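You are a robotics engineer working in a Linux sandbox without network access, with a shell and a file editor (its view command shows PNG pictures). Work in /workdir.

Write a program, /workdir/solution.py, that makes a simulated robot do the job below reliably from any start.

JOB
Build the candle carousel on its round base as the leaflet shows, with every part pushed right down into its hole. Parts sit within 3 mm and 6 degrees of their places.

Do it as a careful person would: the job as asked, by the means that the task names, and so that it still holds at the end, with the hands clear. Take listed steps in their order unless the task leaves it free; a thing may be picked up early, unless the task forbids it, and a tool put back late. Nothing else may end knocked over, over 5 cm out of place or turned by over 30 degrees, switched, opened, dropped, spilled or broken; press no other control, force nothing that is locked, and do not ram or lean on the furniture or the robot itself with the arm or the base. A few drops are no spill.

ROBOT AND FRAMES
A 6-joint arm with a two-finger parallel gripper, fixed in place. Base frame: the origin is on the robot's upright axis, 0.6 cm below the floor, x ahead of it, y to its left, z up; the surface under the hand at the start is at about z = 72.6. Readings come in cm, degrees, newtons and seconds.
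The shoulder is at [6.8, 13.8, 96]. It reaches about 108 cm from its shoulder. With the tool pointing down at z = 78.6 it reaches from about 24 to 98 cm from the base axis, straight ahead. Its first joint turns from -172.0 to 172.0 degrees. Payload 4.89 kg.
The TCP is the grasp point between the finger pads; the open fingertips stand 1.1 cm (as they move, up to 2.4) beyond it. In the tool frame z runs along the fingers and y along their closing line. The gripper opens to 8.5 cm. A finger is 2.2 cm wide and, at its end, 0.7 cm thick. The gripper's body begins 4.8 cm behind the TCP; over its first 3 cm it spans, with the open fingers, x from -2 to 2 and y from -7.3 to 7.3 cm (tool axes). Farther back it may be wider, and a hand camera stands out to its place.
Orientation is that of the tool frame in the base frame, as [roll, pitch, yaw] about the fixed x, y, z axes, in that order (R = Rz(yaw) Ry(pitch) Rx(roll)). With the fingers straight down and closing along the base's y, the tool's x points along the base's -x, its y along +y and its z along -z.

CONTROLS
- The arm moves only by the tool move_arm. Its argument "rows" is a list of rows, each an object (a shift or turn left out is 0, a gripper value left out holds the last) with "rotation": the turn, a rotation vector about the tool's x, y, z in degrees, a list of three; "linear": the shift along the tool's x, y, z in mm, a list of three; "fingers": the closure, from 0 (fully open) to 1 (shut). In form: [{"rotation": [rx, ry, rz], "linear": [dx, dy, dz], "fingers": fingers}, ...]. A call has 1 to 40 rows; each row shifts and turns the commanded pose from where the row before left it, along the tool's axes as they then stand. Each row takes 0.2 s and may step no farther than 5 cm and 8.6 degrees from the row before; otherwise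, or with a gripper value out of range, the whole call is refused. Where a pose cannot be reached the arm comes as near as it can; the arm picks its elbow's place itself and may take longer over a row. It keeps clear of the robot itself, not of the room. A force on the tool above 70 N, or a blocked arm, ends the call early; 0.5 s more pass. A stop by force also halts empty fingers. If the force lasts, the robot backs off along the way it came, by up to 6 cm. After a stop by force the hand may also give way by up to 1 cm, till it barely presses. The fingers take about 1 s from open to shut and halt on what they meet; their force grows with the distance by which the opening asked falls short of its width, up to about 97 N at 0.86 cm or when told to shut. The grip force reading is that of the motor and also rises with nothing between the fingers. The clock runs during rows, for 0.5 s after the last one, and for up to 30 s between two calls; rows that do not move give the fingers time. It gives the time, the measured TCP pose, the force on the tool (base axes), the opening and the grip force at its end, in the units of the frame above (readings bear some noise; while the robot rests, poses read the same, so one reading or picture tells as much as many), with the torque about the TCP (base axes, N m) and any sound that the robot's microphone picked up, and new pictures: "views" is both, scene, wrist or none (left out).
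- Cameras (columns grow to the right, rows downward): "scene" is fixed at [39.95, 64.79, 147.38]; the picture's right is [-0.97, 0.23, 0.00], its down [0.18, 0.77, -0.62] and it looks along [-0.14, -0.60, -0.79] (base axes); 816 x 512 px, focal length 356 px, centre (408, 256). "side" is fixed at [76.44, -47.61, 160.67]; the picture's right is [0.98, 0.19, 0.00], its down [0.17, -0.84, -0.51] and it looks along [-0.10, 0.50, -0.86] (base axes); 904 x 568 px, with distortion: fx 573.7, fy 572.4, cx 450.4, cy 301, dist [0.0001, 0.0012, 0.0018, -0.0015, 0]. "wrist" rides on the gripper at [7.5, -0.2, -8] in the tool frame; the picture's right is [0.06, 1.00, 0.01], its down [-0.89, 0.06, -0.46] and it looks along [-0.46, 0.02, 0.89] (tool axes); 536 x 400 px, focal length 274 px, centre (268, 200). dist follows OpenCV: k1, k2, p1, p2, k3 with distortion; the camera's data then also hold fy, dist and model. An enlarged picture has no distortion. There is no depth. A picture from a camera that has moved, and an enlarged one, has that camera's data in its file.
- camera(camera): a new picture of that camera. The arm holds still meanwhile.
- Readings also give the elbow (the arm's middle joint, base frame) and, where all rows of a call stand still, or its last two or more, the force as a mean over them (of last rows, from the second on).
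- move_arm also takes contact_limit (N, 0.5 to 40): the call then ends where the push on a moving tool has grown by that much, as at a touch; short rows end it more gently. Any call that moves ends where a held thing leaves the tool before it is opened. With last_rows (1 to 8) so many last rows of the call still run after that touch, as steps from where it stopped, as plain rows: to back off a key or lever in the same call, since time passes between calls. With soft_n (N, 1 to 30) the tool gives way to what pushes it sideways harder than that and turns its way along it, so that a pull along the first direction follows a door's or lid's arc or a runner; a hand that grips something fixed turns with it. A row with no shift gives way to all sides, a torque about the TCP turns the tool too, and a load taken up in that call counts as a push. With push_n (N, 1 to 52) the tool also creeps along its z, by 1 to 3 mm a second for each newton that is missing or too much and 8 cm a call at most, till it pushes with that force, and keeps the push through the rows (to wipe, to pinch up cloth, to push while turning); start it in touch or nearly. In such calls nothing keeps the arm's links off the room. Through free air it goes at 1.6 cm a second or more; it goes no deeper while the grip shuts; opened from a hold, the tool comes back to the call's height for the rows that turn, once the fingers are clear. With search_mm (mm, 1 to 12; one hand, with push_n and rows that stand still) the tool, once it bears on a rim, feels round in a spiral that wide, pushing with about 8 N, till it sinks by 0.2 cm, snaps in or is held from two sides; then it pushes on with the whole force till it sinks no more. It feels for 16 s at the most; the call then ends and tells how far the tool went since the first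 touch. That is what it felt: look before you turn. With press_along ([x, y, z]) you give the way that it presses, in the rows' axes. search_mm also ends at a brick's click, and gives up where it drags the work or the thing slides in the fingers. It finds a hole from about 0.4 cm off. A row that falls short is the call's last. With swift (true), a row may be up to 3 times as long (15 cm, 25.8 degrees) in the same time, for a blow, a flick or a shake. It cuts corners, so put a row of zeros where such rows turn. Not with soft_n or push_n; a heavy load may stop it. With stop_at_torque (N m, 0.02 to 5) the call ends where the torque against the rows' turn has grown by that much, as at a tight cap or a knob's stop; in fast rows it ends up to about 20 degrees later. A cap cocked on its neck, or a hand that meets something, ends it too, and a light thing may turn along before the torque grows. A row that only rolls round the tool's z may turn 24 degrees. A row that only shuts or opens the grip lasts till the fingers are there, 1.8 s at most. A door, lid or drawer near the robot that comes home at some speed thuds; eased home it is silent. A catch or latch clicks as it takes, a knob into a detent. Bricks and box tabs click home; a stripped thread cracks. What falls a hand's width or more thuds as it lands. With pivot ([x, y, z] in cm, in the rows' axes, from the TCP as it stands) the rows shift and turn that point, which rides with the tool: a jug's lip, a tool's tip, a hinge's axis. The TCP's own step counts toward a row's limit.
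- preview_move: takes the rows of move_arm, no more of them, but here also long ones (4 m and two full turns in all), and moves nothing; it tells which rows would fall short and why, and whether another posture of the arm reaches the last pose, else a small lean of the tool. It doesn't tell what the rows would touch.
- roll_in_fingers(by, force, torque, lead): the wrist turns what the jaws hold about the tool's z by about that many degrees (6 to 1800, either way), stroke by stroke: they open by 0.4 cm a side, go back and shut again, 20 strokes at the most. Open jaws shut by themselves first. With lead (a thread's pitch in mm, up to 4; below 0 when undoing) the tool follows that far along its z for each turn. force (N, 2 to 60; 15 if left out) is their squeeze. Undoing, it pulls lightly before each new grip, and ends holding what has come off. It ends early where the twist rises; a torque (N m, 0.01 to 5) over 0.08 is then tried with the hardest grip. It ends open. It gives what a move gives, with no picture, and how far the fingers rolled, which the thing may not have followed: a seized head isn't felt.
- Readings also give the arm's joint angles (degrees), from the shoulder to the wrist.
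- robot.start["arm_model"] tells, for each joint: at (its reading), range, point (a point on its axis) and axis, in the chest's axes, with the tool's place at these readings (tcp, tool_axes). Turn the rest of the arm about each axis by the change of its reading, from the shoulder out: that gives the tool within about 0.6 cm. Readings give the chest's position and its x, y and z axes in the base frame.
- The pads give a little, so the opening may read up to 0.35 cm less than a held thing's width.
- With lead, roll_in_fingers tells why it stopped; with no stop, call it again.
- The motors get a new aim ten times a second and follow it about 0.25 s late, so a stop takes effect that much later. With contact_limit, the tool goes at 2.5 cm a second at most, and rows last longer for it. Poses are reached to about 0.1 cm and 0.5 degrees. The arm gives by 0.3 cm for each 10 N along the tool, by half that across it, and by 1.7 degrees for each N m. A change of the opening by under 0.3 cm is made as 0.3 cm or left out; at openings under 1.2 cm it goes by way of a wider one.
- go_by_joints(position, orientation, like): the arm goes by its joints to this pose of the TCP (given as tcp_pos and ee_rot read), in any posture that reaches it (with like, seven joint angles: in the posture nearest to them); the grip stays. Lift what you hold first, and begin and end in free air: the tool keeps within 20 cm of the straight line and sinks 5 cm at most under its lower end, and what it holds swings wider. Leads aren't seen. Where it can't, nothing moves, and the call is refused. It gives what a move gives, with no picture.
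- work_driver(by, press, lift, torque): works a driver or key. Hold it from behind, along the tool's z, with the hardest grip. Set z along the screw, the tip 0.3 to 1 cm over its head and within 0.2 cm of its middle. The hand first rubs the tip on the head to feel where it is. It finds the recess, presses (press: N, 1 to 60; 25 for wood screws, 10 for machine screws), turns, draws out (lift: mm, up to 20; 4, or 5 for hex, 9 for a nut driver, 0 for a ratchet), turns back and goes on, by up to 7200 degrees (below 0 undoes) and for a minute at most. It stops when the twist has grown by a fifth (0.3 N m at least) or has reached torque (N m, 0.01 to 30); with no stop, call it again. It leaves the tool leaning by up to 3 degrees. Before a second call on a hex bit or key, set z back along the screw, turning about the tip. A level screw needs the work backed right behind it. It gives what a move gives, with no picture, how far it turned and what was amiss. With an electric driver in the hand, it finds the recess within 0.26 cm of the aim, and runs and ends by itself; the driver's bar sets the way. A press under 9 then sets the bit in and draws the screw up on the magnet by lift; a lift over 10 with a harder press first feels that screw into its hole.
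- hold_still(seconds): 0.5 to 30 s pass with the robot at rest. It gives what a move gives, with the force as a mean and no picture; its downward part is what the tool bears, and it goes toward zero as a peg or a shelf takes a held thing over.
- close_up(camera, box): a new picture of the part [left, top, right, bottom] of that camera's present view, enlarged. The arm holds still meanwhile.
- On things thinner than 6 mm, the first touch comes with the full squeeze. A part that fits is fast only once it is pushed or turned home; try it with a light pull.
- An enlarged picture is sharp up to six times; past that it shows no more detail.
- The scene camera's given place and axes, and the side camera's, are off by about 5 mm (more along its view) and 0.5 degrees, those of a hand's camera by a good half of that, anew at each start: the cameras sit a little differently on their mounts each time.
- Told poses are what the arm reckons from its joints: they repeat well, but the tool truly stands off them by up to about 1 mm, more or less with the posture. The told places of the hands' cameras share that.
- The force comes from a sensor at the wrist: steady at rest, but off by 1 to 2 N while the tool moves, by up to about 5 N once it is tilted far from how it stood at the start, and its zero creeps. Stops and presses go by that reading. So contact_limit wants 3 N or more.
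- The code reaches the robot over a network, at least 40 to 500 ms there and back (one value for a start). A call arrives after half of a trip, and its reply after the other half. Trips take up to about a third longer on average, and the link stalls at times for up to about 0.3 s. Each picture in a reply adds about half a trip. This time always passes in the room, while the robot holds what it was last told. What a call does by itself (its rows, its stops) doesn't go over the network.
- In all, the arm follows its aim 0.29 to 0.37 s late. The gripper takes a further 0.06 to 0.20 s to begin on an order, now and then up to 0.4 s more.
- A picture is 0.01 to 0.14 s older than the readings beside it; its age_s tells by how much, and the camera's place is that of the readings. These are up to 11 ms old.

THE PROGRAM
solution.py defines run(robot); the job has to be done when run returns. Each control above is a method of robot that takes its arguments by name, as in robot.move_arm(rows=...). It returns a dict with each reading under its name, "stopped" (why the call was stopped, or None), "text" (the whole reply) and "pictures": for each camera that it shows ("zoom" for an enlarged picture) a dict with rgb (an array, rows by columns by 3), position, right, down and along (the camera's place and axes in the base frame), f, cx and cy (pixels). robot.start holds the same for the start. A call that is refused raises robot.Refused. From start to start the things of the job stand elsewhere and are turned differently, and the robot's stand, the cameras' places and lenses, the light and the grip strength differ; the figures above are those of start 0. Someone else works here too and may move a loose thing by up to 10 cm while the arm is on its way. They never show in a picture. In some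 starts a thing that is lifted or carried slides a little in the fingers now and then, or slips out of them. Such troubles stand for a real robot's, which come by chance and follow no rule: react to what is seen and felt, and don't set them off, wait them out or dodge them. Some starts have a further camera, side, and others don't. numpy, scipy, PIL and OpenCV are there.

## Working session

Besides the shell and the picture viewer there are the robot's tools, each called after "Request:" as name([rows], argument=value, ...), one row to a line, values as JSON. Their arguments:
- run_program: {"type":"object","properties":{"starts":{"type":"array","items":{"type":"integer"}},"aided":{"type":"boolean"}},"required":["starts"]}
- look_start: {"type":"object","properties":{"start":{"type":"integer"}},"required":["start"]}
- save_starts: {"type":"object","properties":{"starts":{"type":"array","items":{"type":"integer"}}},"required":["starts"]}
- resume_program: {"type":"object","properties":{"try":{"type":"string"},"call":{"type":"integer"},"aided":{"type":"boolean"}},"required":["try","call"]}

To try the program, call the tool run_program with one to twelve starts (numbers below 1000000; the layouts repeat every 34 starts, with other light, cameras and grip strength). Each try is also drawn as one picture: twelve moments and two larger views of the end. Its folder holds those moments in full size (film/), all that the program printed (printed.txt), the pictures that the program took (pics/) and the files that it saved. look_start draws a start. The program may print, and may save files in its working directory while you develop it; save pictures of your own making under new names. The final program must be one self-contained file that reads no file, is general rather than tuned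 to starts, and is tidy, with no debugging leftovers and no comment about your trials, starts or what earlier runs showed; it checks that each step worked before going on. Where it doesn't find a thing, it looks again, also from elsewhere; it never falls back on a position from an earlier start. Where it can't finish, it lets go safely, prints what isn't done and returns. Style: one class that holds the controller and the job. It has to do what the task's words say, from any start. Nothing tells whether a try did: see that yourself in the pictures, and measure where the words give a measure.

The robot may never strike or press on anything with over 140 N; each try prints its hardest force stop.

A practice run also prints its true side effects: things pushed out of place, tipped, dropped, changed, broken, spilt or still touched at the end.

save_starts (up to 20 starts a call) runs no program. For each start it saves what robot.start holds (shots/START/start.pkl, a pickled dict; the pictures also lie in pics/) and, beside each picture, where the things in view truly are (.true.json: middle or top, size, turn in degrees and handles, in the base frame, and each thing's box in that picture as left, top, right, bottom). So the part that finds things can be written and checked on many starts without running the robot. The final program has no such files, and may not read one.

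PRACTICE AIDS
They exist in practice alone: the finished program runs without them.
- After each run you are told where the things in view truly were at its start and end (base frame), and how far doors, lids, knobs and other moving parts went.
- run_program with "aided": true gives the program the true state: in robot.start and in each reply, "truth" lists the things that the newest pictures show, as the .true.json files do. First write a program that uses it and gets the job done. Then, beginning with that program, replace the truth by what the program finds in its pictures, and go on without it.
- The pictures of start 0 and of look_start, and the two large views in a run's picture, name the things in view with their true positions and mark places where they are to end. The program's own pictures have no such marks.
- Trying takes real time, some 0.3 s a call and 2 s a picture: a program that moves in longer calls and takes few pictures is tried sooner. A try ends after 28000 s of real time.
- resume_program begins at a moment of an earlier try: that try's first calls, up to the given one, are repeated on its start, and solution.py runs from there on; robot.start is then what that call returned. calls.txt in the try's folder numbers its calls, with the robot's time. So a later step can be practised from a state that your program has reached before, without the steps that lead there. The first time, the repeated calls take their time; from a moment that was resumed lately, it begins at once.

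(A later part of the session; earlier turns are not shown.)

Request:
run_program(starts=[24,140,137,146,51,63,65,37], aided=true)

```text
start 24: the program ran to its end; ended at 1260 s after 743 calls; force stops 0; side effects: none; picture: runs/029_start24/film.png
truly, at the start (base frame, cm): carousel turntable middle [74.3, 35.7, 82.6], turned -18.0 degrees; small turned tree middle [38.9, 23.7, 75.7], turned 79.0 degrees; small turned tree middle [43.7, 24.9, 76.6], turned 29.0 degrees; small turned tree middle [28.6, 31.2, 75.7], turned -74.0 degrees; turned pillar middle [78.5, 27.0, 80.6], turned -105.0 degrees; turned pillar middle [81.8, 32.0, 80.6], turned 67.0 degrees; turned pillar middle [82.9, 24.2, 80.6], turned 7.0 degrees; turned pillar middle [86.1, 29.2, 80.6], turned 29.0 degrees; carousel cross middle [71.1, 13.7, 73.3], turned 28.0 degrees; thin candle middle [34.6, 32.3, 76.6], turned -102.0 degrees; thin candle middle [37.4, 36.7, 76.6], turned 87.0 degrees; thin candle middle [47.3, 47.5, 76.6], turned -101.0 degrees; thin candle middle [48.3, 53.6, 76.6], turned -66.0 degrees; vane hub middle [49.6, 14.2, 74.4], turned 166.0 degrees; wooden vane middle [16.3, 40.0, 74.0], turned -4.0 degrees; wooden vane middle [28.1, 41.9, 74.9], turned 147.0 degrees
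truly, at the end (base frame, cm): carousel turntable middle [55.3, 36.3, 83.1], turned -34.0 degrees; small turned tree middle [58.3, 36.1, 77.9], turned -15.0 degrees; small turned tree middle [54.0, 39.0, 77.9], turned 58.0 degrees; small turned tree middle [53.7, 33.9, 77.9], turned 55.0 degrees; turned pillar middle [49.1, 34.9, 80.6], turned -107.0 degrees; turned pillar middle [54.0, 42.6, 80.6], turned 59.0 degrees; turned pillar middle [56.7, 30.1, 80.6], turned -47.0 degrees; turned pillar middle [61.6, 37.7, 80.6], turned -1.0 degrees; carousel cross middle [55.4, 36.3, 87.0], turned 12.0 degrees; thin candle middle [59.8, 43.4, 78.3], turned -111.0 degrees; thin candle middle [48.1, 40.9, 78.3], turned 85.0 degrees; thin candle middle [62.4, 31.7, 78.3], turned 34.0 degrees; thin candle middle [50.7, 29.2, 78.3], turned -65.0 degrees; vane hub middle [55.3, 36.3, 92.8], turned -154.0 degrees; wooden vane middle [50.0, 33.7, 93.3], turned -154.0 degrees; wooden vane middle [55.7, 42.2, 93.4], turned 86.0 degrees
The carousel is built.

start 140: the program ran to its end; ended at 1193 s after 705 calls; force stops 0; side effects: none; picture: runs/029_start140/film.png
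truly, at the start (base frame, cm): carousel turntable middle [77.4, 45.6, 82.2], turned 104.0 degrees; small turned tree middle [40.0, 53.6, 75.1], turned -84.0 degrees; small turned tree middle [63.8, 61.8, 75.1], turned -51.0 degrees; small turned tree middle [39.0, 34.4, 74.2], turned 72.0 degrees; turned pillar middle [80.9, 36.3, 80.2], turned -83.0 degrees; turned pillar middle [84.7, 41.1, 80.2], turned 108.0 degrees; turned pillar middle [85.1, 32.9, 80.2], turned -164.0 degrees; turned pillar middle [88.9, 37.8, 80.2], turned 140.0 degrees; carousel cross middle [70.0, 22.7, 72.6], turned 19.0 degrees; thin candle middle [34.4, 43.8, 76.0], turned 147.0 degrees; thin candle middle [39.2, 50.2, 76.0], turned -126.0 degrees; thin candle middle [48.9, 62.5, 76.0], turned 158.0 degrees; thin candle middle [52.2, 66.7, 76.0], turned -137.0 degrees; vane hub middle [59.1, 27.7, 74.2], turned 133.0 degrees; wooden vane middle [29.6, 41.9, 72.5], turned 110.0 degrees; wooden vane middle [22.6, 58.9, 73.9], turned -17.0 degrees
truly, at the end (base frame, cm): carousel turntable middle [57.7, 48.1, 82.8], turned -159.0 degrees; small turned tree middle [60.8, 47.6, 77.3], turned 170.0 degrees; small turned tree middle [56.7, 51.0, 77.3], turned -75.0 degrees; small turned tree middle [55.8, 45.7, 77.3], turned 34.0 degrees; turned pillar middle [58.5, 41.4, 80.2], turned -48.0 degrees; turned pillar middle [51.2, 47.3, 80.2], turned 84.0 degrees; turned pillar middle [57.0, 54.7, 80.2], turned -45.0 degrees; turned pillar middle [64.3, 48.9, 80.2], turned -175.0 degrees; carousel cross middle [57.7, 48.1, 86.9], turned 7.0 degrees; thin candle middle [50.8, 53.5, 77.8], turned 178.0 degrees; thin candle middle [52.3, 41.1, 77.8], turned 165.0 degrees; thin candle middle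 [64.6, 42.6, 77.8], turned -125.0 degrees; thin candle middle [63.2, 55.0, 77.8], turned 47.0 degrees; vane hub middle [57.7, 48.1, 92.9], turned 139.0 degrees; wooden vane middle [51.9, 46.1, 93.2], turned -161.0 degrees; wooden vane middle [62.3, 44.0, 93.4], turned -41.0 degrees
The carousel is built.

start 137: the program ran to its end; ended at 1213 s after 666 calls; force stops 0; side effects: none; picture: runs/029_start137/film.png
truly, at the start (base frame, cm): carousel turntable middle [80.9, 5.2, 82.8], turned -173.0 degrees; small turned tree middle [48.5, 1.0, 75.7], turned -1.0 degrees; small turned tree middle [34.8, 14.4, 74.9], turned 172.0 degrees; small turned tree middle [54.2, 3.0, 75.7], turned -124.0 degrees; turned pillar middle [81.7, -4.8, 80.8], turned 71.0 degrees; turned pillar middle [86.6, -1.2, 80.8], turned 2.0 degrees; turned pillar middle [84.8, -9.1, 80.8], turned 74.0 degrees; turned pillar middle [89.8, -5.5, 80.8], turned -88.0 degrees; carousel cross middle [70.0, -13.4, 73.3], turned 94.0 degrees; thin candle middle [41.3, 16.8, 76.7], turned 119.0 degrees; thin candle middle [45.6, 19.9, 76.7], turned -46.0 degrees; thin candle middle [58.2, 29.1, 76.7], turned -177.0 degrees; thin candle middle [62.5, 32.2, 76.7], turned 168.0 degrees; vane hub middle [57.5, -3.6, 74.8], turned 110.0 degrees; wooden vane middle [34.0, 25.2, 75.0], turned 126.0 degrees; wooden vane middle [38.6, 28.5, 75.0], turned 126.0 degrees
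truly, at the end (base frame, cm): carousel turntable middle [62.7, 12.9, 83.4], turned -174.0 degrees; small turned tree middle [60.1, 11.1, 78.0], turned -9.0 degrees; small turned tree middle [65.5, 11.6, 78.0], turned 93.0 degrees; small turned tree middle [62.4, 16.0, 78.0], turned -84.0 degrees; turned pillar middle [69.2, 11.9, 80.8], turned 70.0 degrees; turned pillar middle [63.7, 19.5, 80.8], turned -20.0 degrees; turned pillar middle [61.7, 6.4, 80.8], turned -9.0 degrees; turned pillar middle [56.2, 14.0, 80.8], turned -55.0 degrees; carousel cross middle [62.7, 13.0, 87.4], turned 81.0 degrees; thin candle middle [57.6, 20.0, 78.4], turned 171.0 degrees; thin candle middle [55.6, 7.8, 78.4], turned 80.0 degrees; thin candle middle [69.8, 18.1, 78.4], turned 166.0 degrees; thin candle middle [67.8, 5.8, 78.4], turned 138.0 degrees; vane hub middle [62.7, 12.9, 93.5], turned 123.0 degrees; wooden vane middle [66.0, 7.8, 94.0], turned -57.0 degrees; wooden vane middle [59.4, 18.1, 93.9], turned 123.0 degrees
The carousel is built.

start 146: the program ran to its end; ended at 2274 s after 1246 calls; force stops 0; side effects: none; picture: runs/029_start146/film.png
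truly, at the start (base frame, cm): carousel turntable middle [83.9, 23.0, 81.9], turned -4.0 degrees; small turned tree middle [40.4, 30.6, 75.0], turned 50.0 degrees; small turned tree middle [53.5, 12.3, 74.2], turned -50.0 degrees; small turned tree middle [45.1, 25.6, 75.0], turned 94.0 degrees; turned pillar middle [85.1, 13.5, 80.0], turned 116.0 degrees; turned pillar middle [89.8, 17.2, 80.0], turned -7.0 degrees; turned pillar middle [88.4, 9.4, 80.0], turned 151.0 degrees; turned pillar middle [93.0, 13.1, 80.0], turned 118.0 degrees; carousel cross middle [74.5, 4.7, 72.6], turned 72.0 degrees; thin candle middle [42.8, 33.9, 75.9], turned 163.0 degrees; thin candle middle [46.8, 36.7, 75.9], turned -175.0 degrees; thin candle middle [59.3, 46.4, 75.9], turned 101.0 degrees; thin candle middle [64.9, 48.3, 75.9], turned -128.0 degrees; vane hub middle [60.6, 13.1, 74.1], turned -99.0 degrees; wooden vane middle [37.7, 40.2, 74.3], turned 129.0 degrees; wooden vane middle [37.5, 52.9, 72.0], turned -148.0 degrees
truly, at the end (base frame, cm): carousel turntable middle [66.0, 29.5, 82.4], turned 69.0 degrees; small turned tree middle [68.8, 28.4, 77.2], turned 76.0 degrees; small turned tree middle [63.7, 27.6, 77.2], turned -37.0 degrees; small turned tree middle [65.5, 32.5, 77.2], turned 76.0 degrees; turned pillar middle [72.4, 28.8, 80.0], turned 115.0 degrees; turned pillar middle [66.8, 35.8, 80.0], turned -6.0 degrees; turned pillar middle [65.3, 23.1, 80.0], turned 1.0 degrees; turned pillar middle [59.7, 30.3, 80.0], turned 114.0 degrees; carousel cross middle [66.1, 29.5, 86.3], turned -96.0 degrees; thin candle middle [72.6, 34.7, 77.6], turned -95.0 degrees; thin candle middle [71.3, 22.7, 77.6], turned 158.0 degrees; thin candle middle [60.7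, 36.1, 77.6], turned -90.0 degrees; thin candle middle [59.3, 24.2, 77.6], turned -141.0 degrees; vane hub middle [66.1, 29.5, 92.2], turned -110.0 degrees; wooden vane middle [70.0, 25.0, 92.4], turned -50.0 degrees; wooden vane middle [37.5, 52.9, 72.0], turned -148.0 degrees
the fingers didn't get the cross
the cross slipped out of the fingers
no vane can be taken
no vane can be taken
no vane can be taken
no vane can be taken
no vane can be taken
no vane can be taken
no vane can be taken
Not done: 1 x vane not put in

start 51: the program ran to its end; ended at 2102 s after 951 calls; force stops 0; side effects: none; picture: runs/029_start51/film.png
truly, at the start (base frame, cm): carousel turntable middle [97.1, 18.2, 75.1], turned -25.0 degrees; small turned tree middle [33.5, 24.9, 75.4], turned -14.0 degrees; small turned tree middle [46.1, 18.2, 76.3], turned 62.0 degrees; small turned tree middle [57.5, 10.6, 75.1], turned 147.0 degrees; turned pillar middle [82.9, 2.7, 81.2], turned 54.0 degrees; turned pillar middle [87.7, 6.2, 81.2], turned -38.0 degrees; turned pillar middle [85.9, -1.5, 81.2], turned -57.0 degrees; turned pillar middle [91.6, -0.1, 81.2], turned 152.0 degrees; carousel cross middle [69.3, -6.2, 73.9], turned 94.0 degrees; thin candle middle [43.0, 25.6, 77.2], turned 34.0 degrees; thin candle middle [50.0, 25.0, 77.2], turned -61.0 degrees; thin candle middle [59.9, 35.3, 77.2], turned 95.0 degrees; thin candle middle [65.2, 36.5, 77.2], turned 131.0 degrees; vane hub middle [59.2, 0.1, 75.4], turned -26.0 degrees; wooden vane middle [36.6, 31.4, 75.5], turned 126.0 degrees; wooden vane middle [41.0, 34.6, 75.5], turned 126.0 degrees
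truly, at the end (base frame, cm): carousel turntable middle [64.4, 19.7, 83.7], turned -56.0 degrees; small turned tree middle [67.0, 18.3, 78.5], turned -117.0 degrees; small turned tree middle [64.2, 22.7, 78.5], turned 66.0 degrees; small turned tree middle [61.8, 18.0, 78.5], turned -98.0 degrees; turned pillar middle [63.5, 13.4, 81.2], turned 87.0 degrees; turned pillar middle [65.4, 26.0, 81.2], turned -41.0 degrees; turned pillar middle [70.7, 18.7, 81.2], turned -20.0 degrees; turned pillar middle [58.0, 20.7, 81.2], turned 136.0 degrees; carousel cross middle [64.3, 19.6, 87.6], turned 81.0 degrees; thin candle middle [71.2, 24.7, 78.9], turned 118.0 degrees; thin candle middle [69.4, 12.9, 78.9], turned 130.0 degrees; thin candle middle [57.6, 14.6, 78.9], turned -11.0 degrees; thin candle middle [59.4, 26.5, 78.9], turned 146.0 degrees; vane hub middle [64.4, 19.7, 93.4], turned 5.0 degrees; wooden vane middle [61.1, 24.6, 94.0], turned 125.0 degrees; wooden vane middle [67.9, 14.9, 93.9], turned -55.0 degrees
the vane slipped out of the fingers
the vane isn't where it was
The carousel is built.

start 63: the program ran to its end; ended at 1434 s after 754 calls; force stops 0; side effects: none; picture: runs/029_start63/film.png
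truly, at the start (base frame, cm): carousel turntable middle [84.6, 12.9, 82.8], turned -143.0 degrees; small turned tree middle [50.8, 4.8, 73.0], turned -55.0 degrees; small turned tree middle [41.2, 20.1, 74.9], turned -166.0 degrees; small turned tree middle [56.0, 34.1, 75.8], turned -105.0 degrees; turned pillar middle [84.9, 3.0, 80.8], turned -57.0 degrees; turned pillar middle [90.1, 6.3, 80.8], turned -69.0 degrees; turned pillar middle [87.8, -1.5, 80.8], turned 118.0 degrees; turned pillar middle [93.0, 1.8, 80.8], turned -3.0 degrees; carousel cross middle [69.9, -6.5, 73.3], turned -148.0 degrees; thin candle middle [45.7, 26.6, 76.7], turned -19.0 degrees; thin candle middle [50.2, 29.5, 76.7], turned 166.0 degrees; thin candle middle [63.3, 37.9, 76.7], turned -49.0 degrees; thin candle middle [67.7, 40.8, 76.7], turned 176.0 degrees; vane hub middle [58.9, 1.3, 74.8], turned 76.0 degrees; wooden vane middle [30.1, 38.0, 73.1], turned -39.0 degrees; wooden vane middle [43.7, 38.3, 75.0], turned 123.0 degrees
truly, at the end (base frame, cm): carousel turntable middle [66.9, 21.6, 83.4], turned -176.0 degrees; small turned tree middle [64.3, 19.8, 78.0], turned 64.0 degrees; small turned tree middle [66.7, 24.6, 78.0], turned -133.0 degrees; small turned tree middle [69.7, 20.2, 78.0], turned -86.0 degrees; turned pillar middle [60.4, 23.0, 80.8], turned -59.0 degrees; turned pillar middle [68.2, 28.0, 80.9], turned -73.0 degrees; turned pillar middle [65.5, 15.1, 80.8], turned -9.0 degrees; turned pillar middle [73.3, 20.2, 80.8], turned -35.0 degrees; carousel cross middle [66.9, 21.6, 87.5], turned -103.0 degrees; thin candle middle [59.4, 16.6, 78.4], turned -89.0 degrees; thin candle middle [71.6, 14.2, 78.4], turned 167.0 degrees; thin candle middle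 [62.1, 28.9, 78.4], turned -140.0 degrees; thin candle middle [74.2, 26.3, 78.4], turned -17.0 degrees; vane hub middle [66.9, 21.6, 93.5], turned 122.0 degrees; wooden vane middle [72.9, 21.9, 94.1], turned 2.0 degrees; wooden vane middle [69.7, 27.0, 94.0], turned 63.0 degrees
the cross isn't seen in its hole
The carousel is built.

start 65: the program ran to its end; ended at 1439 s after 713 calls; force stops 0; side effects: none; picture: runs/029_start65/film.png
truly, at the start (base frame, cm): carousel turntable middle [79.9, 36.3, 82.6], turned 141.0 degrees; small turned tree middle [43.7, 30.0, 75.6], turned -38.0 degrees; small turned tree middle [45.4, 21.3, 72.8], turned -32.0 degrees; small turned tree middle [39.4, 26.6, 74.4], turned -86.0 degrees; turned pillar middle [83.6, 26.8, 80.5], turned 162.0 degrees; turned pillar middle [87.4, 31.7, 80.5], turned -89.0 degrees; turned pillar middle [87.9, 23.4, 80.5], turned 150.0 degrees; turned pillar middle [91.7, 28.4, 80.5], turned -157.0 degrees; carousel cross middle [73.7, 15.6, 72.8], turned -87.0 degrees; thin candle middle [37.6, 36.4, 76.2], turned -107.0 degrees; thin candle middle [41.0, 40.7, 76.2], turned 89.0 degrees; thin candle middle [48.6, 51.7, 76.2], turned 118.0 degrees; thin candle middle [54.1, 57.6, 76.2], turned 143.0 degrees; vane hub middle [60.1, 17.4, 74.4], turned -85.0 degrees; wooden vane middle [28.0, 38.7, 72.6], turned -123.0 degrees; wooden vane middle [23.3, 47.7, 73.7], turned 146.0 degrees
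truly, at the end (base frame, cm): carousel turntable middle [59.9, 38.7, 83.2], turned 84.0 degrees; small turned tree middle [58.6, 41.6, 77.6], turned -34.0 degrees; small turned tree middle [58.0, 36.1, 77.6], turned 81.0 degrees; small turned tree middle [63.0, 38.4, 77.6], turned 177.0 degrees; turned pillar middle [59.0, 45.4, 80.5], turned -104.0 degrees; turned pillar middle [53.1, 37.9, 80.5], turned -110.0 degrees; turned pillar middle [66.6, 39.5, 80.5], turned -164.0 degrees; turned pillar middle [60.7, 32.0, 80.5], turned 64.0 degrees; carousel cross middle [59.9, 38.6, 87.3], turned -83.0 degrees; thin candle middle [54.4, 31.6, 78.0], turned -15.0 degrees; thin candle middle [52.8, 44.2, 78.0], turned 139.0 degrees; thin candle middle [65.3, 45.8, 78.0], turned 106.0 degrees; thin candle middle [66.9, 33.2, 78.0], turned 118.0 degrees; vane hub middle [59.8, 38.7, 93.5], turned -37.0 degrees; wooden vane middle [54.1, 36.3, 93.9], turned -157.0 degrees; wooden vane middle [64.8, 34.9, 94.1], turned -37.0 degrees
The carousel is built.

start 37: the program ran to its end; ended at 1172 s after 676 calls; force stops 0; side effects: none; picture: runs/029_start37/film.png
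truly, at the start (base frame, cm): carousel turntable middle [81.5, 31.2, 83.3], turned 10.0 degrees; small turned tree middle [47.4, 26.2, 77.5], turned -165.0 degrees; small turned tree middle [58.7, 20.9, 76.6], turned -89.0 degrees; small turned tree middle [44.3, 22.3, 75.8], turned -130.0 degrees; turned pillar middle [84.3, 22.1, 81.4], turned -41.0 degrees; turned pillar middle [88.2, 26.5, 81.4], turned -137.0 degrees; turned pillar middle [88.1, 18.8, 81.4], turned 23.0 degrees; turned pillar middle [92.0, 23.1, 81.4], turned 122.0 degrees; carousel cross middle [75.6, 11.6, 74.2], turned 34.0 degrees; thin candle middle [41.3, 35.7, 77.5], turned 46.0 degrees; thin candle middle [46.8, 34.8, 77.5], turned -114.0 degrees; thin candle middle [57.2, 46.8, 77.5], turned 38.0 degrees; thin candle middle [57.0, 54.2, 77.5], turned 167.0 degrees; vane hub middle [55.9, 12.9, 75.4], turned -137.0 degrees; wooden vane middle [33.8, 39.8, 75.8], turned 139.0 degrees; wooden vane middle [37.4, 43.9, 75.8], turned 139.0 degrees
truly, at the end (base frame, cm): carousel turntable middle [63.1, 34.5, 83.9], turned 77.0 degrees; small turned tree middle [62.2, 37.3, 78.7], turned -123.0 degrees; small turned tree middle [61.0, 32.3, 78.7], turned 78.0 degrees; small turned tree middle [65.9, 33.8, 78.7], turned 142.0 degrees; turned pillar middle [62.7, 40.8, 81.4], turned 48.0 degrees; turned pillar middle [56.8, 34.1, 81.4], turned -171.0 degrees; turned pillar middle [69.3, 34.9, 81.4], turned 68.0 degrees; turned pillar middle [63.5, 28.3, 81.4], turned -178.0 degrees; carousel cross middle [63.1, 34.5, 87.7], turned 94.0 degrees; thin candle middle [68.5, 40.7, 79.1], turned 152.0 degrees; thin candle middle [56.7, 40.0, 79.1], turned -114.0 degrees; thin candle middle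 [57.5, 28.3, 79.1], turned 138.0 degrees; thin candle middle [69.3, 29.0, 79.1], turned 169.0 degrees; vane hub middle [63.0, 34.5, 93.4], turned -103.0 degrees; wooden vane middle [57.5, 32.7, 93.9], turned -163.0 degrees; wooden vane middle [61.8, 28.8, 93.9], turned -103.0 degrees
The carousel is built.
```

```bash
cd /workdir; for s in 24 140 137 146 51 63 65 37; do echo "--- $s"; tail -1 runs/029_start$s/log.txt | cut -c1-250; grep sorted runs/029_start$s/log.txt | tail -1 | cut -c1-250; done; cat lg.py; cat ev.py
```

```text
--- 24
TRUTH tu0 tr0 tr0 tr0 pi0 pi0 pi0 pi0 cr0 ca1 ca1 ca1 ca0 hu0 va4 va3
352 c740 sorted proud=tu-0.03 ca0.00 ca-0.01 ca-0.00 ca-0.00 cr0.02 tr0.02 tr0.00 tr0.00 va0.03 va-0.00 va0.02 va0.02 va0.04 hu0.01 pi0.02 pi-0.00 pi0.02 pi0.00 va0.04 parts=20
--- 140
TRUTH tu0 tr0 tr0 tr0 pi0 pi0 pi0 pi0 cr0 ca0 ca1 ca1 ca0 hu3 va6 va4
326 c702 sorted proud=tu-0.00 ca0.03 ca-0.05 ca-0.01 ca-0.01 cr0.10 tr0.02 tr0.00 tr-0.01 hu-0.02 va-0.01 va-0.01 va0.06 pi-0.02 pi0.00 pi-0.01 pi0.05 va0.07 va0.04 va0.07 parts=20
--- 137
TRUTH tu0 tr0 tr0 tr0 pi0 pi0 pi0 pi0 cr0 ca0 ca0 ca0 ca0 hu1 va3 va4
314 c663 sorted proud=tu0.03 ca0.02 ca0.01 ca0.02 ca0.05 cr0.07 tr-0.01 tr0.00 tr-0.00 hu-0.01 va0.05 va0.03 va0.04 va0.02 va0.01 pi0.09 pi0.05 pi0.09 pi0.06 va0.04 parts=20
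--- 146
TRUTH tu0 tr0 tr0 tr0 pi0 pi0 pi0 pi0 cr0 ca1 ca2 ca0 ca1 hu3 va7 va31
482 c1243 sorted proud=tu-0.02 ca-0.00 ca0.03 ca-0.04 ca0.01 tr-0.02 tr-0.02 tr-0.01 hu0.01 va0.07 va0.04 va0.02 va0.04 pi0.05 pi0.05 pi0.00 pi0.01 cr0.03 va0.03 parts=20
--- 51
TRUTH tu0 tr0 tr0 tr0 pi0 pi0 pi0 pi0 cr0 ca0 ca0 ca0 ca0 hu3 va4 va5
404 c948 sorted proud=ca-0.00 ca0.00 ca-0.03 ca-0.05 cr0.03 tr0.01 tr-0.00 hu-0.00 va0.05 va0.03 va0.03 pi0.05 pi0.04 pi0.03 pi0.02 tu-0.02 tr-0.00 va0.05 va0.04 va0.02 parts=20
--- 63
TRUTH tu0 tr0 tr0 tr0 pi0 pi1 pi0 pi0 cr0 ca3 ca0 ca1 ca1 hu1 va3 va4
331 c751 sorted proud=tu-0.00 ca0.00 ca0.07 ca-0.02 ca-0.03 cr0.08 tr0.00 tr-0.03 hu0.02 va0.02 va0.02 va0.02 va0.01 pi0.06 pi0.05 pi0.05 pi0.05 tr-0.02 va0.00 va0.01 parts=20
--- 65
TRUTH tu0 tr0 tr0 tr0 pi1 pi0 pi0 pi0 cr0 ca0 ca1 ca0 ca0 hu1 va4 va3
337 c710 sorted proud=tu0.02 ca0.04 ca0.12 ca0.07 ca0.04 cr0.08 tr-0.00 tr0.01 hu0.00 va-0.00 va0.09 va0.05 va0.07 va0.03 pi0.07 pi0.06 pi0.07 pi0.11 tr0.00 va0.02 parts=20
--- 37
TRUTH tu0 tr0 tr0 tr0 pi0 pi0 pi0 pi0 cr0 ca1 ca0 ca0 ca1 hu1 va4 va4
327 c673 sorted proud=tu-0.00 ca0.02 ca0.02 ca0.03 ca0.03 cr0.06 tr0.01 tr0.01 tr0.02 va0.02 va0.03 va0.00 va0.04 va0.01 va0.04 hu-0.00 pi0.04 pi0.04 pi0.04 pi0.04 parts=20
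import sys,re,glob
def val(l,k):
    m=re.search(k+r'=(\[[^\]]*\]|\S+)',l); 
    if not m: return None
    s=m.group(1)
    return [float(x) for x in s[1:-1].split()] if s[0]=='[' else s
for run in sys.argv[1:]:
  for f in sorted(glob.glob(f'/workdir/runs/{run}/log.txt')):
    print('#',f.split('/')[-2]); cur=''
    for l in open(f):
        l=l.rstrip(); w=l.split()
        if l.startswith('=='):
            if cur: print(cur)
            cur=f'{w[1][:4]}{w[2]} c{w[4]}'
            if w[1]=='None': cur+=' '+' '.join(w[5:])
            continue
        if len(w)<3 or not w[0].isdigit(): continue
        t=w[2]
        if t=='before': cur+=f' #{w[0]} t{float(val(l,"tilt")):.0f} ${float(val(l,"cost")):.1f}'+(f' skew{val(l,"skew")}' if float(val(l,"skew")) else '')
        elif t=='grip':
            if val(l,'slid')=='True': cur+=f' SLID#{w[0]}{val(l,"move")}'
        elif t=='down': cur+=f' d{val(l,"off")[2]:.2f}'
        elif t=='push': cur+=f' p{val(l,"off")[2]:.2f}/{val(l,"force")[2]:.0f}'
        elif t=='seated': cur+=f' s{max(val(l,"support")):.2f}'
        elif t=='sorted': cur+=f' #{w[0]} SORT n{len(w)-4} '+' '.join(x for x in l.split('proud=')[1].split()[:-1] if abs(float(x[2:]))>0.13)+(' '+w[-1])*(w[-1]!='parts=20')
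        elif t=='review' and float(val(l,'support'))<0.38: cur+=f' low:{val(l,"kind")}{val(l,"support")}'
        elif t in('TROUBLE','NOTE','PREVIEW','laid'): cur+=' '+l[:110]
    print(cur)
from base import *
def shot(run,i):
    a=pickle.load(open(f'/workdir/runs/{run}/shot{i}.pkl','rb')); p=dict(a['pic']); p['rgb']=cv2.imdecode(p['rgb'],1)
    v=view_of(p,a['mount'],a['tool'],a['gap']); v.truth=a['truth']; v.raw=p; return v
def mk(d):
    t=thing_at(d['kind'],d['pose'],d['scale']); t.seat=d['seat']; return t
def state(run,call=None):
    fs=sorted(glob.glob(f'/workdir/runs/{run}/state*.pkl'),key=lambda f:int(f.split('state')[-1][:-4]))
    return next(d for d in (pickle.load(open(f,'rb')) for f in fs) if d['palette']) if call is None else pickle.load(open(f'/workdir/runs/{run}/state{call}.pkl','rb'))
def event(run,n):
    e=pickle.load(open(f'/workdir/runs/{run}/ev{n}.pkl','rb')); v=shot(run,e['shot']); v.colours=colours_in(v,Record(**state(run)['palette']))
    return v,[mk(d) for d in e['things']],[mk(d) for d in e['all']],e
if __name__=='__main__':
    ims=[];lab=[]
    for a in sys.argv[1:]:
        if '_' in a: run=a; continue
        if a[0]=='s': ims.append(shot(run,int(a[1:])).raw['rgb']); lab.append(a); continue
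        v,th,al,e=event(run,int(a)); ims.append(overlay(v,th,[t for t in al if all(t.kind!=q.kind or apart(t.shape,t.pose,q.pose)>1.5 for q in th)],2)); lab.append(a+e['tag'])
    mont(ims,min(len(ims),3 if len(ims)<7 else 4),labels=lab,size=(536,400) if len(ims)<7 else (402,300))
def builder(run,call=None):
    D=state(run,call); b=CarouselBuilder.__new__(CarouselBuilder)
    b.fixed,b.parts=[mk(d) for d in D['fixed']],[mk(d) for d in D['parts']]
    b.tray,b.mount,b.scale,b.palette=b.fixed[0],D['mount'],D['scale'],Record(**D['palette'])
    b.held=None; b.failures=0; b.chance=np.random.default_rng(0); return b
def shots(run,c0,c1,b):
    out=[]
    for i in range(len(glob.glob(f'/workdir/runs/{run}/shot*.pkl'))):
        c=pickle.load(open(f'/workdir/runs/{run}/shot{i}.pkl','rb'))['call']
        if c0<c<=c1:
            v=shot(run,i); v.eye=view_of(v.raw,b.mount).eye; v.colours=colours_in(v,b.palette); v.n=i; out.append(v)
    return out
```

View /workdir/runs/029_start146/film.png

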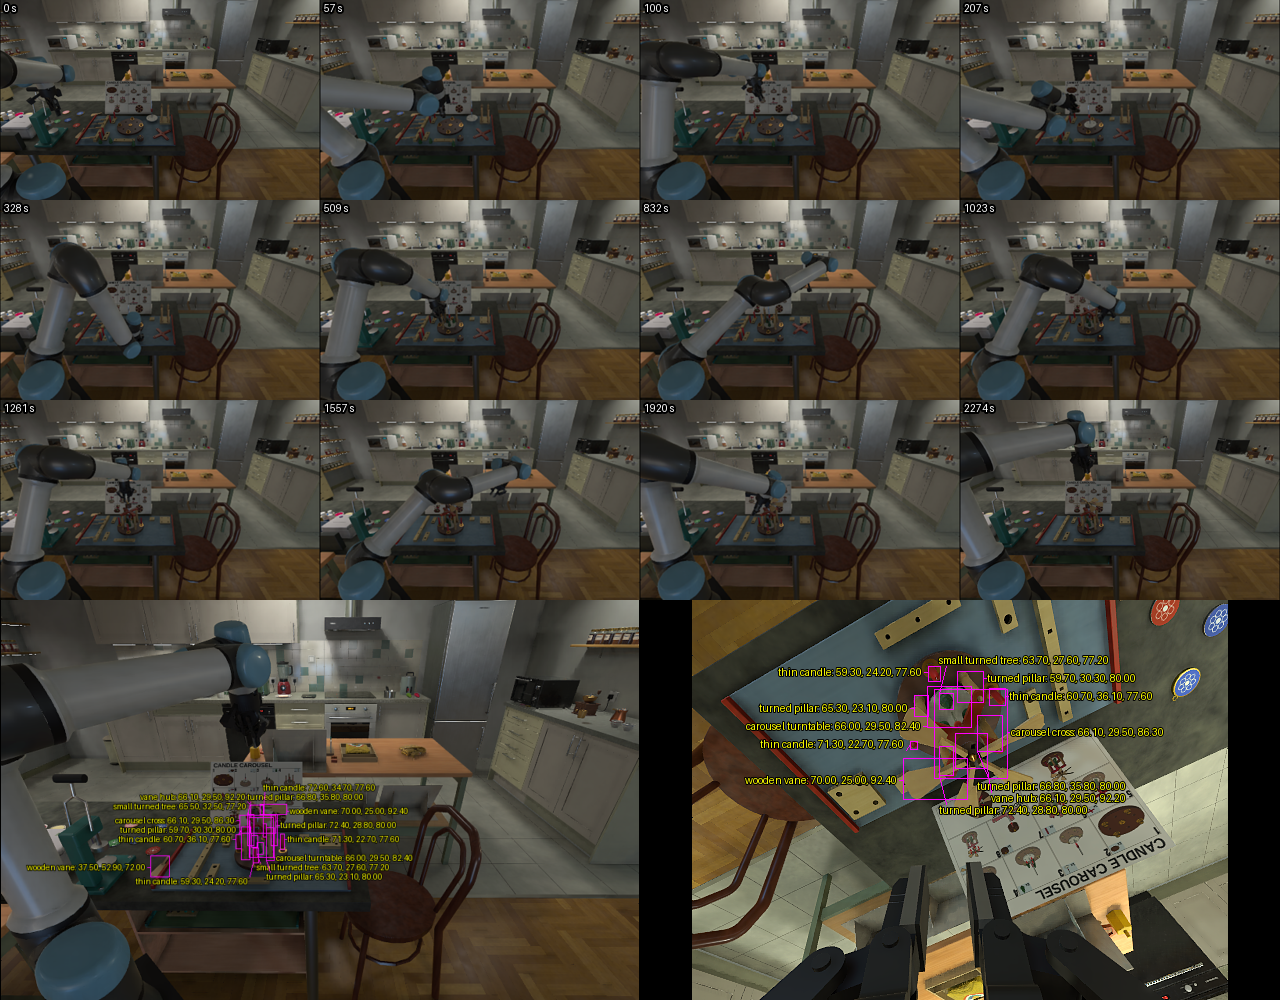

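```bash
cd /workdir && cat src/g_grips.py src/b_things.py
```

```text
# ---------------------------------------------------------------- choosing grips

PLAY, BACK_OFF = 1.0, 6.0


def symmetries(kind):
    count = {"turntable": 3, "cross": 4, "hub": 6, "vane": 1}.get(kind, 24)
    return turn(Z, np.arange(count) * 360 / count)


def hold(place, width, cost=0.0, closing=Y, azimuth=0, leans=range(-180, 180, 10)):
    return Record(place=np.array(place, float), width=width, cost=cost, closing=closing, azimuth=azimuth, leans=leans)


def holds_of(kind, scale):
    """Where a part can be held, the hand's best lean there, and how far the fingertips may go past that place."""
    if kind == "vane":
        corners = [hold((1.95, 0, 0.6), np.abs(way) @ [0, 0.79, 1.17], 1.5, way)
                   for way in turn(X, np.array([-90, -65, -45, -25, 25, 45, 65]))[:, :3, 1]]
        blade = [hold((8.55, 0, 0.6), 4.64, 3, BLADE[:3, 1]), hold((4, 0, 0.6), 3.0, 4, BLADE[:3, 1]),
                 *(hold(put(BLADE, [7.5, y, 0]), 0.26, 3, BLADE[:3, 2]) for y in (-1.2, 1.2))]
        stem = [hold((x, 0, 0.6), 0.79, cost) for x, cost in [(1.3, 0), (0.8, 0.2), (1.85, 0.6), (-0.2, 1)]]
        return stem + corners + blade + [hold((0, 0, -0.7), 0.79, 3, X)], 0, (0.6, 0.35, 0.1)
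    return {"turntable": ([hold(9.9 * Z, 1.6), *(hold(z * Z, 0.59, 1.5) for z in (17.5, 14, 6.5)),
                           hold((4, 0, 1.7), 0.76, 1, Z)], 30, (1.5, 0.7)),
            "tree": ([hold(1.75 * Z, 2.6)], -20, (0.7, 0.45, 0.25)),
            "pillar": ([hold(10 * Z, 1.8), hold(12.9 * Z, 1.8, 0.3), hold(7.5 * Z, 1.8, 0.5)], 20, (1.7, 1.1, 0.6, 0.2)),
            "cross": ([hold(0.5 * Z, 3.15 + 2.13 / scale, azimuth=45, leans=[0]),
                       *(hold((0, y, 0.5), 2.18, y, X) for y in (3, 5))], 0, (0.3, 0.15)),
            "candle": ([hold(5.8 * Z, 1.4), hold(4.5 * Z, 1.4, 0.3)], -20, (1.3, 0.8, 0.4, 0.1)),
            "hub": ([hold(1.4 * Z, 4.72)], 0, (0.9, 0.5, 0.1))}[kind]


@lru_cache(None)
def grips(kind, scale):
    """The ways to hold a part, best first, with the tool's pose in the part's frame.

    A skewed grip only serves to move the part elsewhere, unless the part turns square as the fingers close.
    """
    (holds, best_lean, depths), part, found = holds_of(kind, scale), [thing_at(kind, np.eye(4), scale)], []
    rolls = (0, 180) if kind in ("cross", "vane") else (0,)
    azimuths = range(0, 360 // len(symmetries(kind)), 15) if kind in ("turntable", "hub") else (0,)
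    for (spot, lean), depth, roll in product([(spot, lean) for spot in holds for lean in spot.leans], depths, rolls):
        width, skew = spot.width * scale, angle(spot.closing, Y)
        hand = turn(Z, spot.azimuth) @ turn(Y, 180 + lean) @ turn(Z, roll) @ shift((depth - fingertip(width)) * Z)
        tool, square = shift(spot.place * scale) @ [swing(Y, spot.closing), np.eye(4)] @ hand
        balls = hand_balls(round(width + 0.7, 1))
        centres = put(tool @ shift(-np.arange(0, BACK_OFF)[:, None] * Z), balls[:, :3])
        if not (skew and lean % 20) and np.min(distance_to(part, centres, 5.0) - balls[:, 3]) > 0.22:
            cost = spot.cost + 2 * (1 - depth / depths[0]) + (abs(wrap(lean - best_lean)) / 30 + roll / 90) / (1 + skew / 15)
            found += [Record(tool=turn(Z, azimuth) @ tool, square=square, skew=skew, width=width, cost=cost)
                      for azimuth in azimuths]
    return sorted(found, key=lambda grip: grip.cost)


def access(things, tools, width, rise):
    """What it costs to take or leave a part at each tool pose; infinite where the hand can't.

    The open hand comes and goes along its fingers, and the hand with the part along the upright.
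    """
    room = np.full(len(tools), 0.8)
    steps = [(0, 0), (0.01, 0), (2, 0), (4, 0), (BACK_OFF, 0), (0, rise / 2), (0, rise)]
    for back, up in steps:
        moved = shift(up * Z) @ tools @ shift(-back * Z)
        room[joint_room(joints_for(moved)) < 2] = 0
        left = room > 0.04
        if not left.any():
            break
        room[left] = np.minimum(room[left], clearance(things, moved[left], width + PLAY * (back > 0), limit=0.8))
    cost = (0.3 / np.maximum(room, 0.01) - 0.375 + (angle(tools[:, :3, 2], -Z) / 50) ** 2
            + np.maximum(20 - joint_room(joints_for(tools)), 0) / 15)
    return np.where(room > 0.04, cost, np.inf)


def handlings(kind, scale, things, starts, goals, whims, bound=np.inf):
    """For each pose that a part may start from, the cheapest way to take it to one of the goals."""
    asides = np.array([0, -0.3, 0.3]) if kind == "vane" else np.zeros(len(symmetries(kind)))
    best = [Record(cost=bound, grip=None)] * len(starts)
    for grip in grips(kind, scale):
        limits = np.array([way.cost for way in best])
        limits = np.minimum(limits, limits.min() + 3)
        if grip.cost >= limits.max() or grip.skew and goals.seats is not None:
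            continue
        tools = starts[:, None] @ symmetries(kind) @ grip.tool @ shift(asides[:, None] * Y)
        costs = access(things, tools.reshape(-1, 4, 4), grip.width, 3.0).reshape(len(starts), -1)
        costs += grip.cost + 4 * abs(asides) + whims(costs.shape[1]) + whims(1)
        if np.any(costs.min(1) + goals.costs.min() < limits):
            costs += np.min(goals.costs + access(things, goals.poses @ grip.tool, grip.width, goals.rise))
            for i in np.flatnonzero(costs.min(1) < limits):
                k = costs[i].argmin()
                best[i] = Record(cost=costs[i, k], grip=grip, tool=tools[i, k], aside=asides[k])
    return best


def resting_places(kind, things, tray):
    """Poses in which a part can be let go on the free places of the tray, and what each costs."""
    form = resized(model(kind), tray.shape.scale)
    cells = np.stack(np.meshgrid(np.arange(-20, 17.0), np.arange(-34, 35.0), [0.7]), -1)[:, :, 0] * form.scale
    free = distance_to(things, put(tray.pose, cells), 1.0) > 0.55
    room, spots = ndimage.distance_transform_edt(np.pad(free, 1))[1:-1, 1:-1], []
    for _ in range(3):
        spots.append((cells.reshape(-1, 3)[room.argmax()] * [1, 1, 0], max(form.radius + 2 - room.max(), 0)))
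        room[np.linalg.norm(cells - spots[-1][0], axis=2) < 7] = 0
    if kind == "vane":
        lies = [turn(Y, pitch) @ turn(X, roll) for pitch, roll in product((12, 45), (-90, -60, -30, 0, 25))]
        lies = [(lie, angle((lie @ BLADE)[:3, 2], Z) / 10) for lie in lies] + [(turn(Y, 5) @ turn(X, 150), 16)]
    elif kind in ("cross", "hub"):
        lies = [(turn(Y, pitch), pitch / 30) for pitch in (0, 90, 180)[:3 if kind == "hub" else 1]]
    else:
        flat = {"turntable": 104, "tree": 102}.get(kind, 90)
        lies = [(turn(Y, flat - short) @ turn(Z, roll), short / 3) for short, roll in product((0, 25, 50), (0, 180))]
    poses, costs = [], []
    for (spot, crowding), (lie, cost), yaw in product(spots, lies, range(0, 360, 30)):
        points = put(lie, form.skin)
        middle = np.r_[(points.min(0) + points.max(0))[:2] / 2, points[:, 2].min() - 0.1]
        poses.append(tray.pose @ shift(spot) @ turn(Z, yaw) @ shift(-middle) @ lie)
        costs.append(crowding + cost)
    clear = distance_to(things, put(shift(0.5 * Z) @ poses, form.skin), 1.0).min(1) > 0.45
    return Record(poses=np.array(poses), costs=np.where(clear, costs, np.inf), rise=2.0, seats=None)


# ---------------------------------------------------------------- the things of the job, at their nominal size

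COLOURS = ("dark", "blue", "wood", "brown", "red", "green", "white", "brass", "steel", "pale")
ORDER = {"turntable": 1, "tree": 3, "pillar": 4, "cross": 1, "candle": 4, "hub": 1, "vane": 6}
TABLE, BASE_TOP, BOSS_TOP, CUP_TOP, DISC_TOP, SHAFT_TOP, HUB_TOP = -0.87, 1.6, 2.25, 3.33, 2.08, 20.0, 2.65
PILLAR_HOLES, CUPS, TREE_HOLES = ring(6.8, 4, 45, BASE_TOP), ring(9, 4, 0, CUP_TOP), ring(3.2, 3, 0, DISC_TOP)
RACK_HOLES = np.array(list(product((5.22, 11.5), (-26.15, -31.7), [1.6])))
SLOTS = turn(Z, np.arange(6) * 60) @ shift([1.55, 0, HUB_TOP])
# For each part: what holds it and where, how deep it goes in, the depth that shows it has entered, and the push (N).
SEATS = {kind: Record(holder=holder, at=at, depth=depth, entered=entered, push=push) for
         kind, holder, at, depth, entered, push in [
             ("turntable", "tray", shift([(BOSS_TOP - 1.32) * Z]) @ turn(Z, 60), 1.32, 0.6, 12),
             ("tree", "turntable", shift(TREE_HOLES - 0.7 * Z), 0.7, 0.42, 8),
             ("pillar", "tray", shift(PILLAR_HOLES - 1.3 * Z), 1.3, 0.6, 16),
             ("cross", "tray", shift([14.57 * Z]) @ turn(Z, 45), 6.36, 0.22, 24),
             ("candle", "tray", shift(CUPS - 1.56 * Z), 1.56, 0.6, 16),
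             ("hub", "turntable", shift([18.23 * Z]) @ turn(Z, 30), 1.77, 0.7, 14),
             ("vane", "hub", SLOTS, 1.3, 0.7, 7)]}
BLADE, LEAFLET_LEAN = shift(0.6 * Z) @ turn(X, 30), turn(Y, 28)
TABLE_TOP = np.array(list(product(np.linspace(-23, 42, 20), np.linspace(-37, 46, 24), [TABLE])))


@lru_cache(None)
def model(kind):
    if kind == "tray":
        cup = [(1.1, BASE_TOP), (1.7, 1.83), (1.04, 1.86), (1.04, 3.0), (1.12, CUP_TOP)]
        return shape([box("blue", -21, 17, -36.45, 36.45, TABLE, 0),
                      box("red", -21, 17, 34.75, 35.9, 0, 1.58), box("red", -21, 17, -35.9, -34.75, 0, 1.58),
                      box("wood", -18.1, -15.35, -6.25, 9.25, 0, 1.0), box("wood", -17.2, -8.2, 14.7, 17.7, 0, 1.4),
                      box("wood", 4.3, 13.3, 14.7, 17.7, 0, 1.4), box("wood", -18.4, 14.5, 21.57, 23.95, 0, 2.2),
                      box("wood", 3.4, 13.27, -33.45, -24.4, 0, 1.6), box("wood", 8.3, 12.7, -19.55, -15.2, 0, 1.6),
                      turned("brown", [(10.8, 0), (10.96, 0.15), (10.96, 1.45), (10.9, BASE_TOP)]),
                      turned("brass", [(1.58, BASE_TOP), (1.5, BOSS_TOP)])]
                     + [turned("brass", cup, shift(place)) for place in ring(9, 4)],
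                     [rim(ring(0.66, 32) + hole) for hole in PILLAR_HOLES]
                     + [rim(ring(0.835, 32) + hole) for hole in CUPS] + [rim(ring(0.455, 24, 0, BOSS_TOP))])
    if kind == "unseen":
        return shape([box("dark", -25, 26, -40, 42, 0, 20.5)])
    if kind == "room":
        return shape([box("dark", -28, 60, -44, 90, -6, TABLE), box("dark", -30, 40, 49, 90, TABLE, 55),
                      box("dark", -30, 50, -90, -46, -6, 18)])
    if kind == "leaflet":
        return shape([box("white", 0, 0.2, -21.1, 21.1, 0, 31.2, LEAFLET_LEAN)])
    if kind == "turntable":
        return shape([turned("red", [(0.5, 8.3), (0.8, 8.68), (0.8, 11.08), (0.5, 11.5)]),
                      turned("white", [(4.99, 1.32), (4.99, DISC_TOP)]),
                      turned("steel", [(0.1, 0), (0.295, 0.4), (0.295, 19.6), (0.1, SHAFT_TOP)])],
                     [rim(ring(0.395, 24) + hole) for hole in TREE_HOLES])
    if kind == "tree":
        return shape([turned("green", [(1.3, 1.3), (1.3, 2.2), (0.82, 2.7), (1.0, 2.7), (1.0, 3.6), (0.55, 4.1),
                                       (0.7, 4.1), (0.7, 4.73), (0.05, 6.12)]),
                      turned("wood", [(0.2, 0), (0.35, 0.2), (0.35, 0.7)]), turned("brown", [(0.74, 0.7), (0.74, 1.3)])])
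    if kind == "pillar":
        return shape([turned("wood", [(0.42, 0), (0.6, 0.3), (0.6, 1.3), (1.12, 1.3), (1.12, 2.1), (0.75, 2.8),
                                      (0.9, 3.4), (0.75, 4), (0.9, 4.7), (0.9, 11.25), (0.74, 12), (0.91, 12.6),
                                      (0.72, 13.2), (0.9, 13.6), (0.9, 14.3), (0.4, 14.3), (0.4, 15.5), (0.13, 16)])])
    if kind == "cross":
        bar = rounded([(-8, -1.09, 0.82), (8, -1.09, 0.82), (8, 1.09, 0.82), (-8, 1.09, 0.82)])
        return shape([slab("red", bar, 0.03, 0.97, turn(Z, yaw)) for yaw in (0, 90)],
                     [rim(ring(0.467, 24) + hole) for hole in ring(6.8, 4, 0, 0.97)] + [rim(ring(0.357, 24, 0, 0.97))])
    if kind == "candle":
        return shape([turned("red", [(0.58, 0), (0.7, 0.15), (0.7, 7.22), (0.25, 8)]),
                      turned("white", [(0.06, 8), (0.06, 8.75)])])
    if kind == "hub":
        mouth = [(-0.418, -0.318, 0), (0.418, -0.318, 0), (0.418, 0.318, 0), (-0.418, 0.318, 0)]
        return shape([turned("brown", [(2.2, 0), (2.36, 0.15), (2.36, HUB_TOP)]),
                      turned("brass", [(0.41, HUB_TOP), (0.59, 3.1), (0.545, 3.42), (0.09, 4.2)])],
                     [rim(put(slot, mouth)) for slot in SLOTS])
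    blade = rounded([(3.4, -1.1, 0), (9.8, -2.6, 1.2), (9.8, 2.6, 1.2), (3.4, 1.1, 0)])
    peg = [(-0.3, 0), (-0.3, -1.1), (-0.18, -1.3), (0.18, -1.3), (0.3, -1.1), (0.3, 0)]
    return shape([slab("wood", blade, -0.13, 0.13, BLADE), box("wood", -0.395, 4.2, -0.395, 0.395, 0.015, 1.185),
                  slab("wood", peg, -0.395, 0.395, pose(np.stack([Y, Z, X], 1)))])


def seats_of(kind, scale):
    return pose(SEATS[kind].at[:, :3, :3], SEATS[kind].at[:, :3, 3] * scale)


def thing_at(kind, at, scale=1.0):
    return Record(kind=kind, shape=resized(model(kind), scale), pose=at, seat=None, proud=0.0, pushes=0)
```

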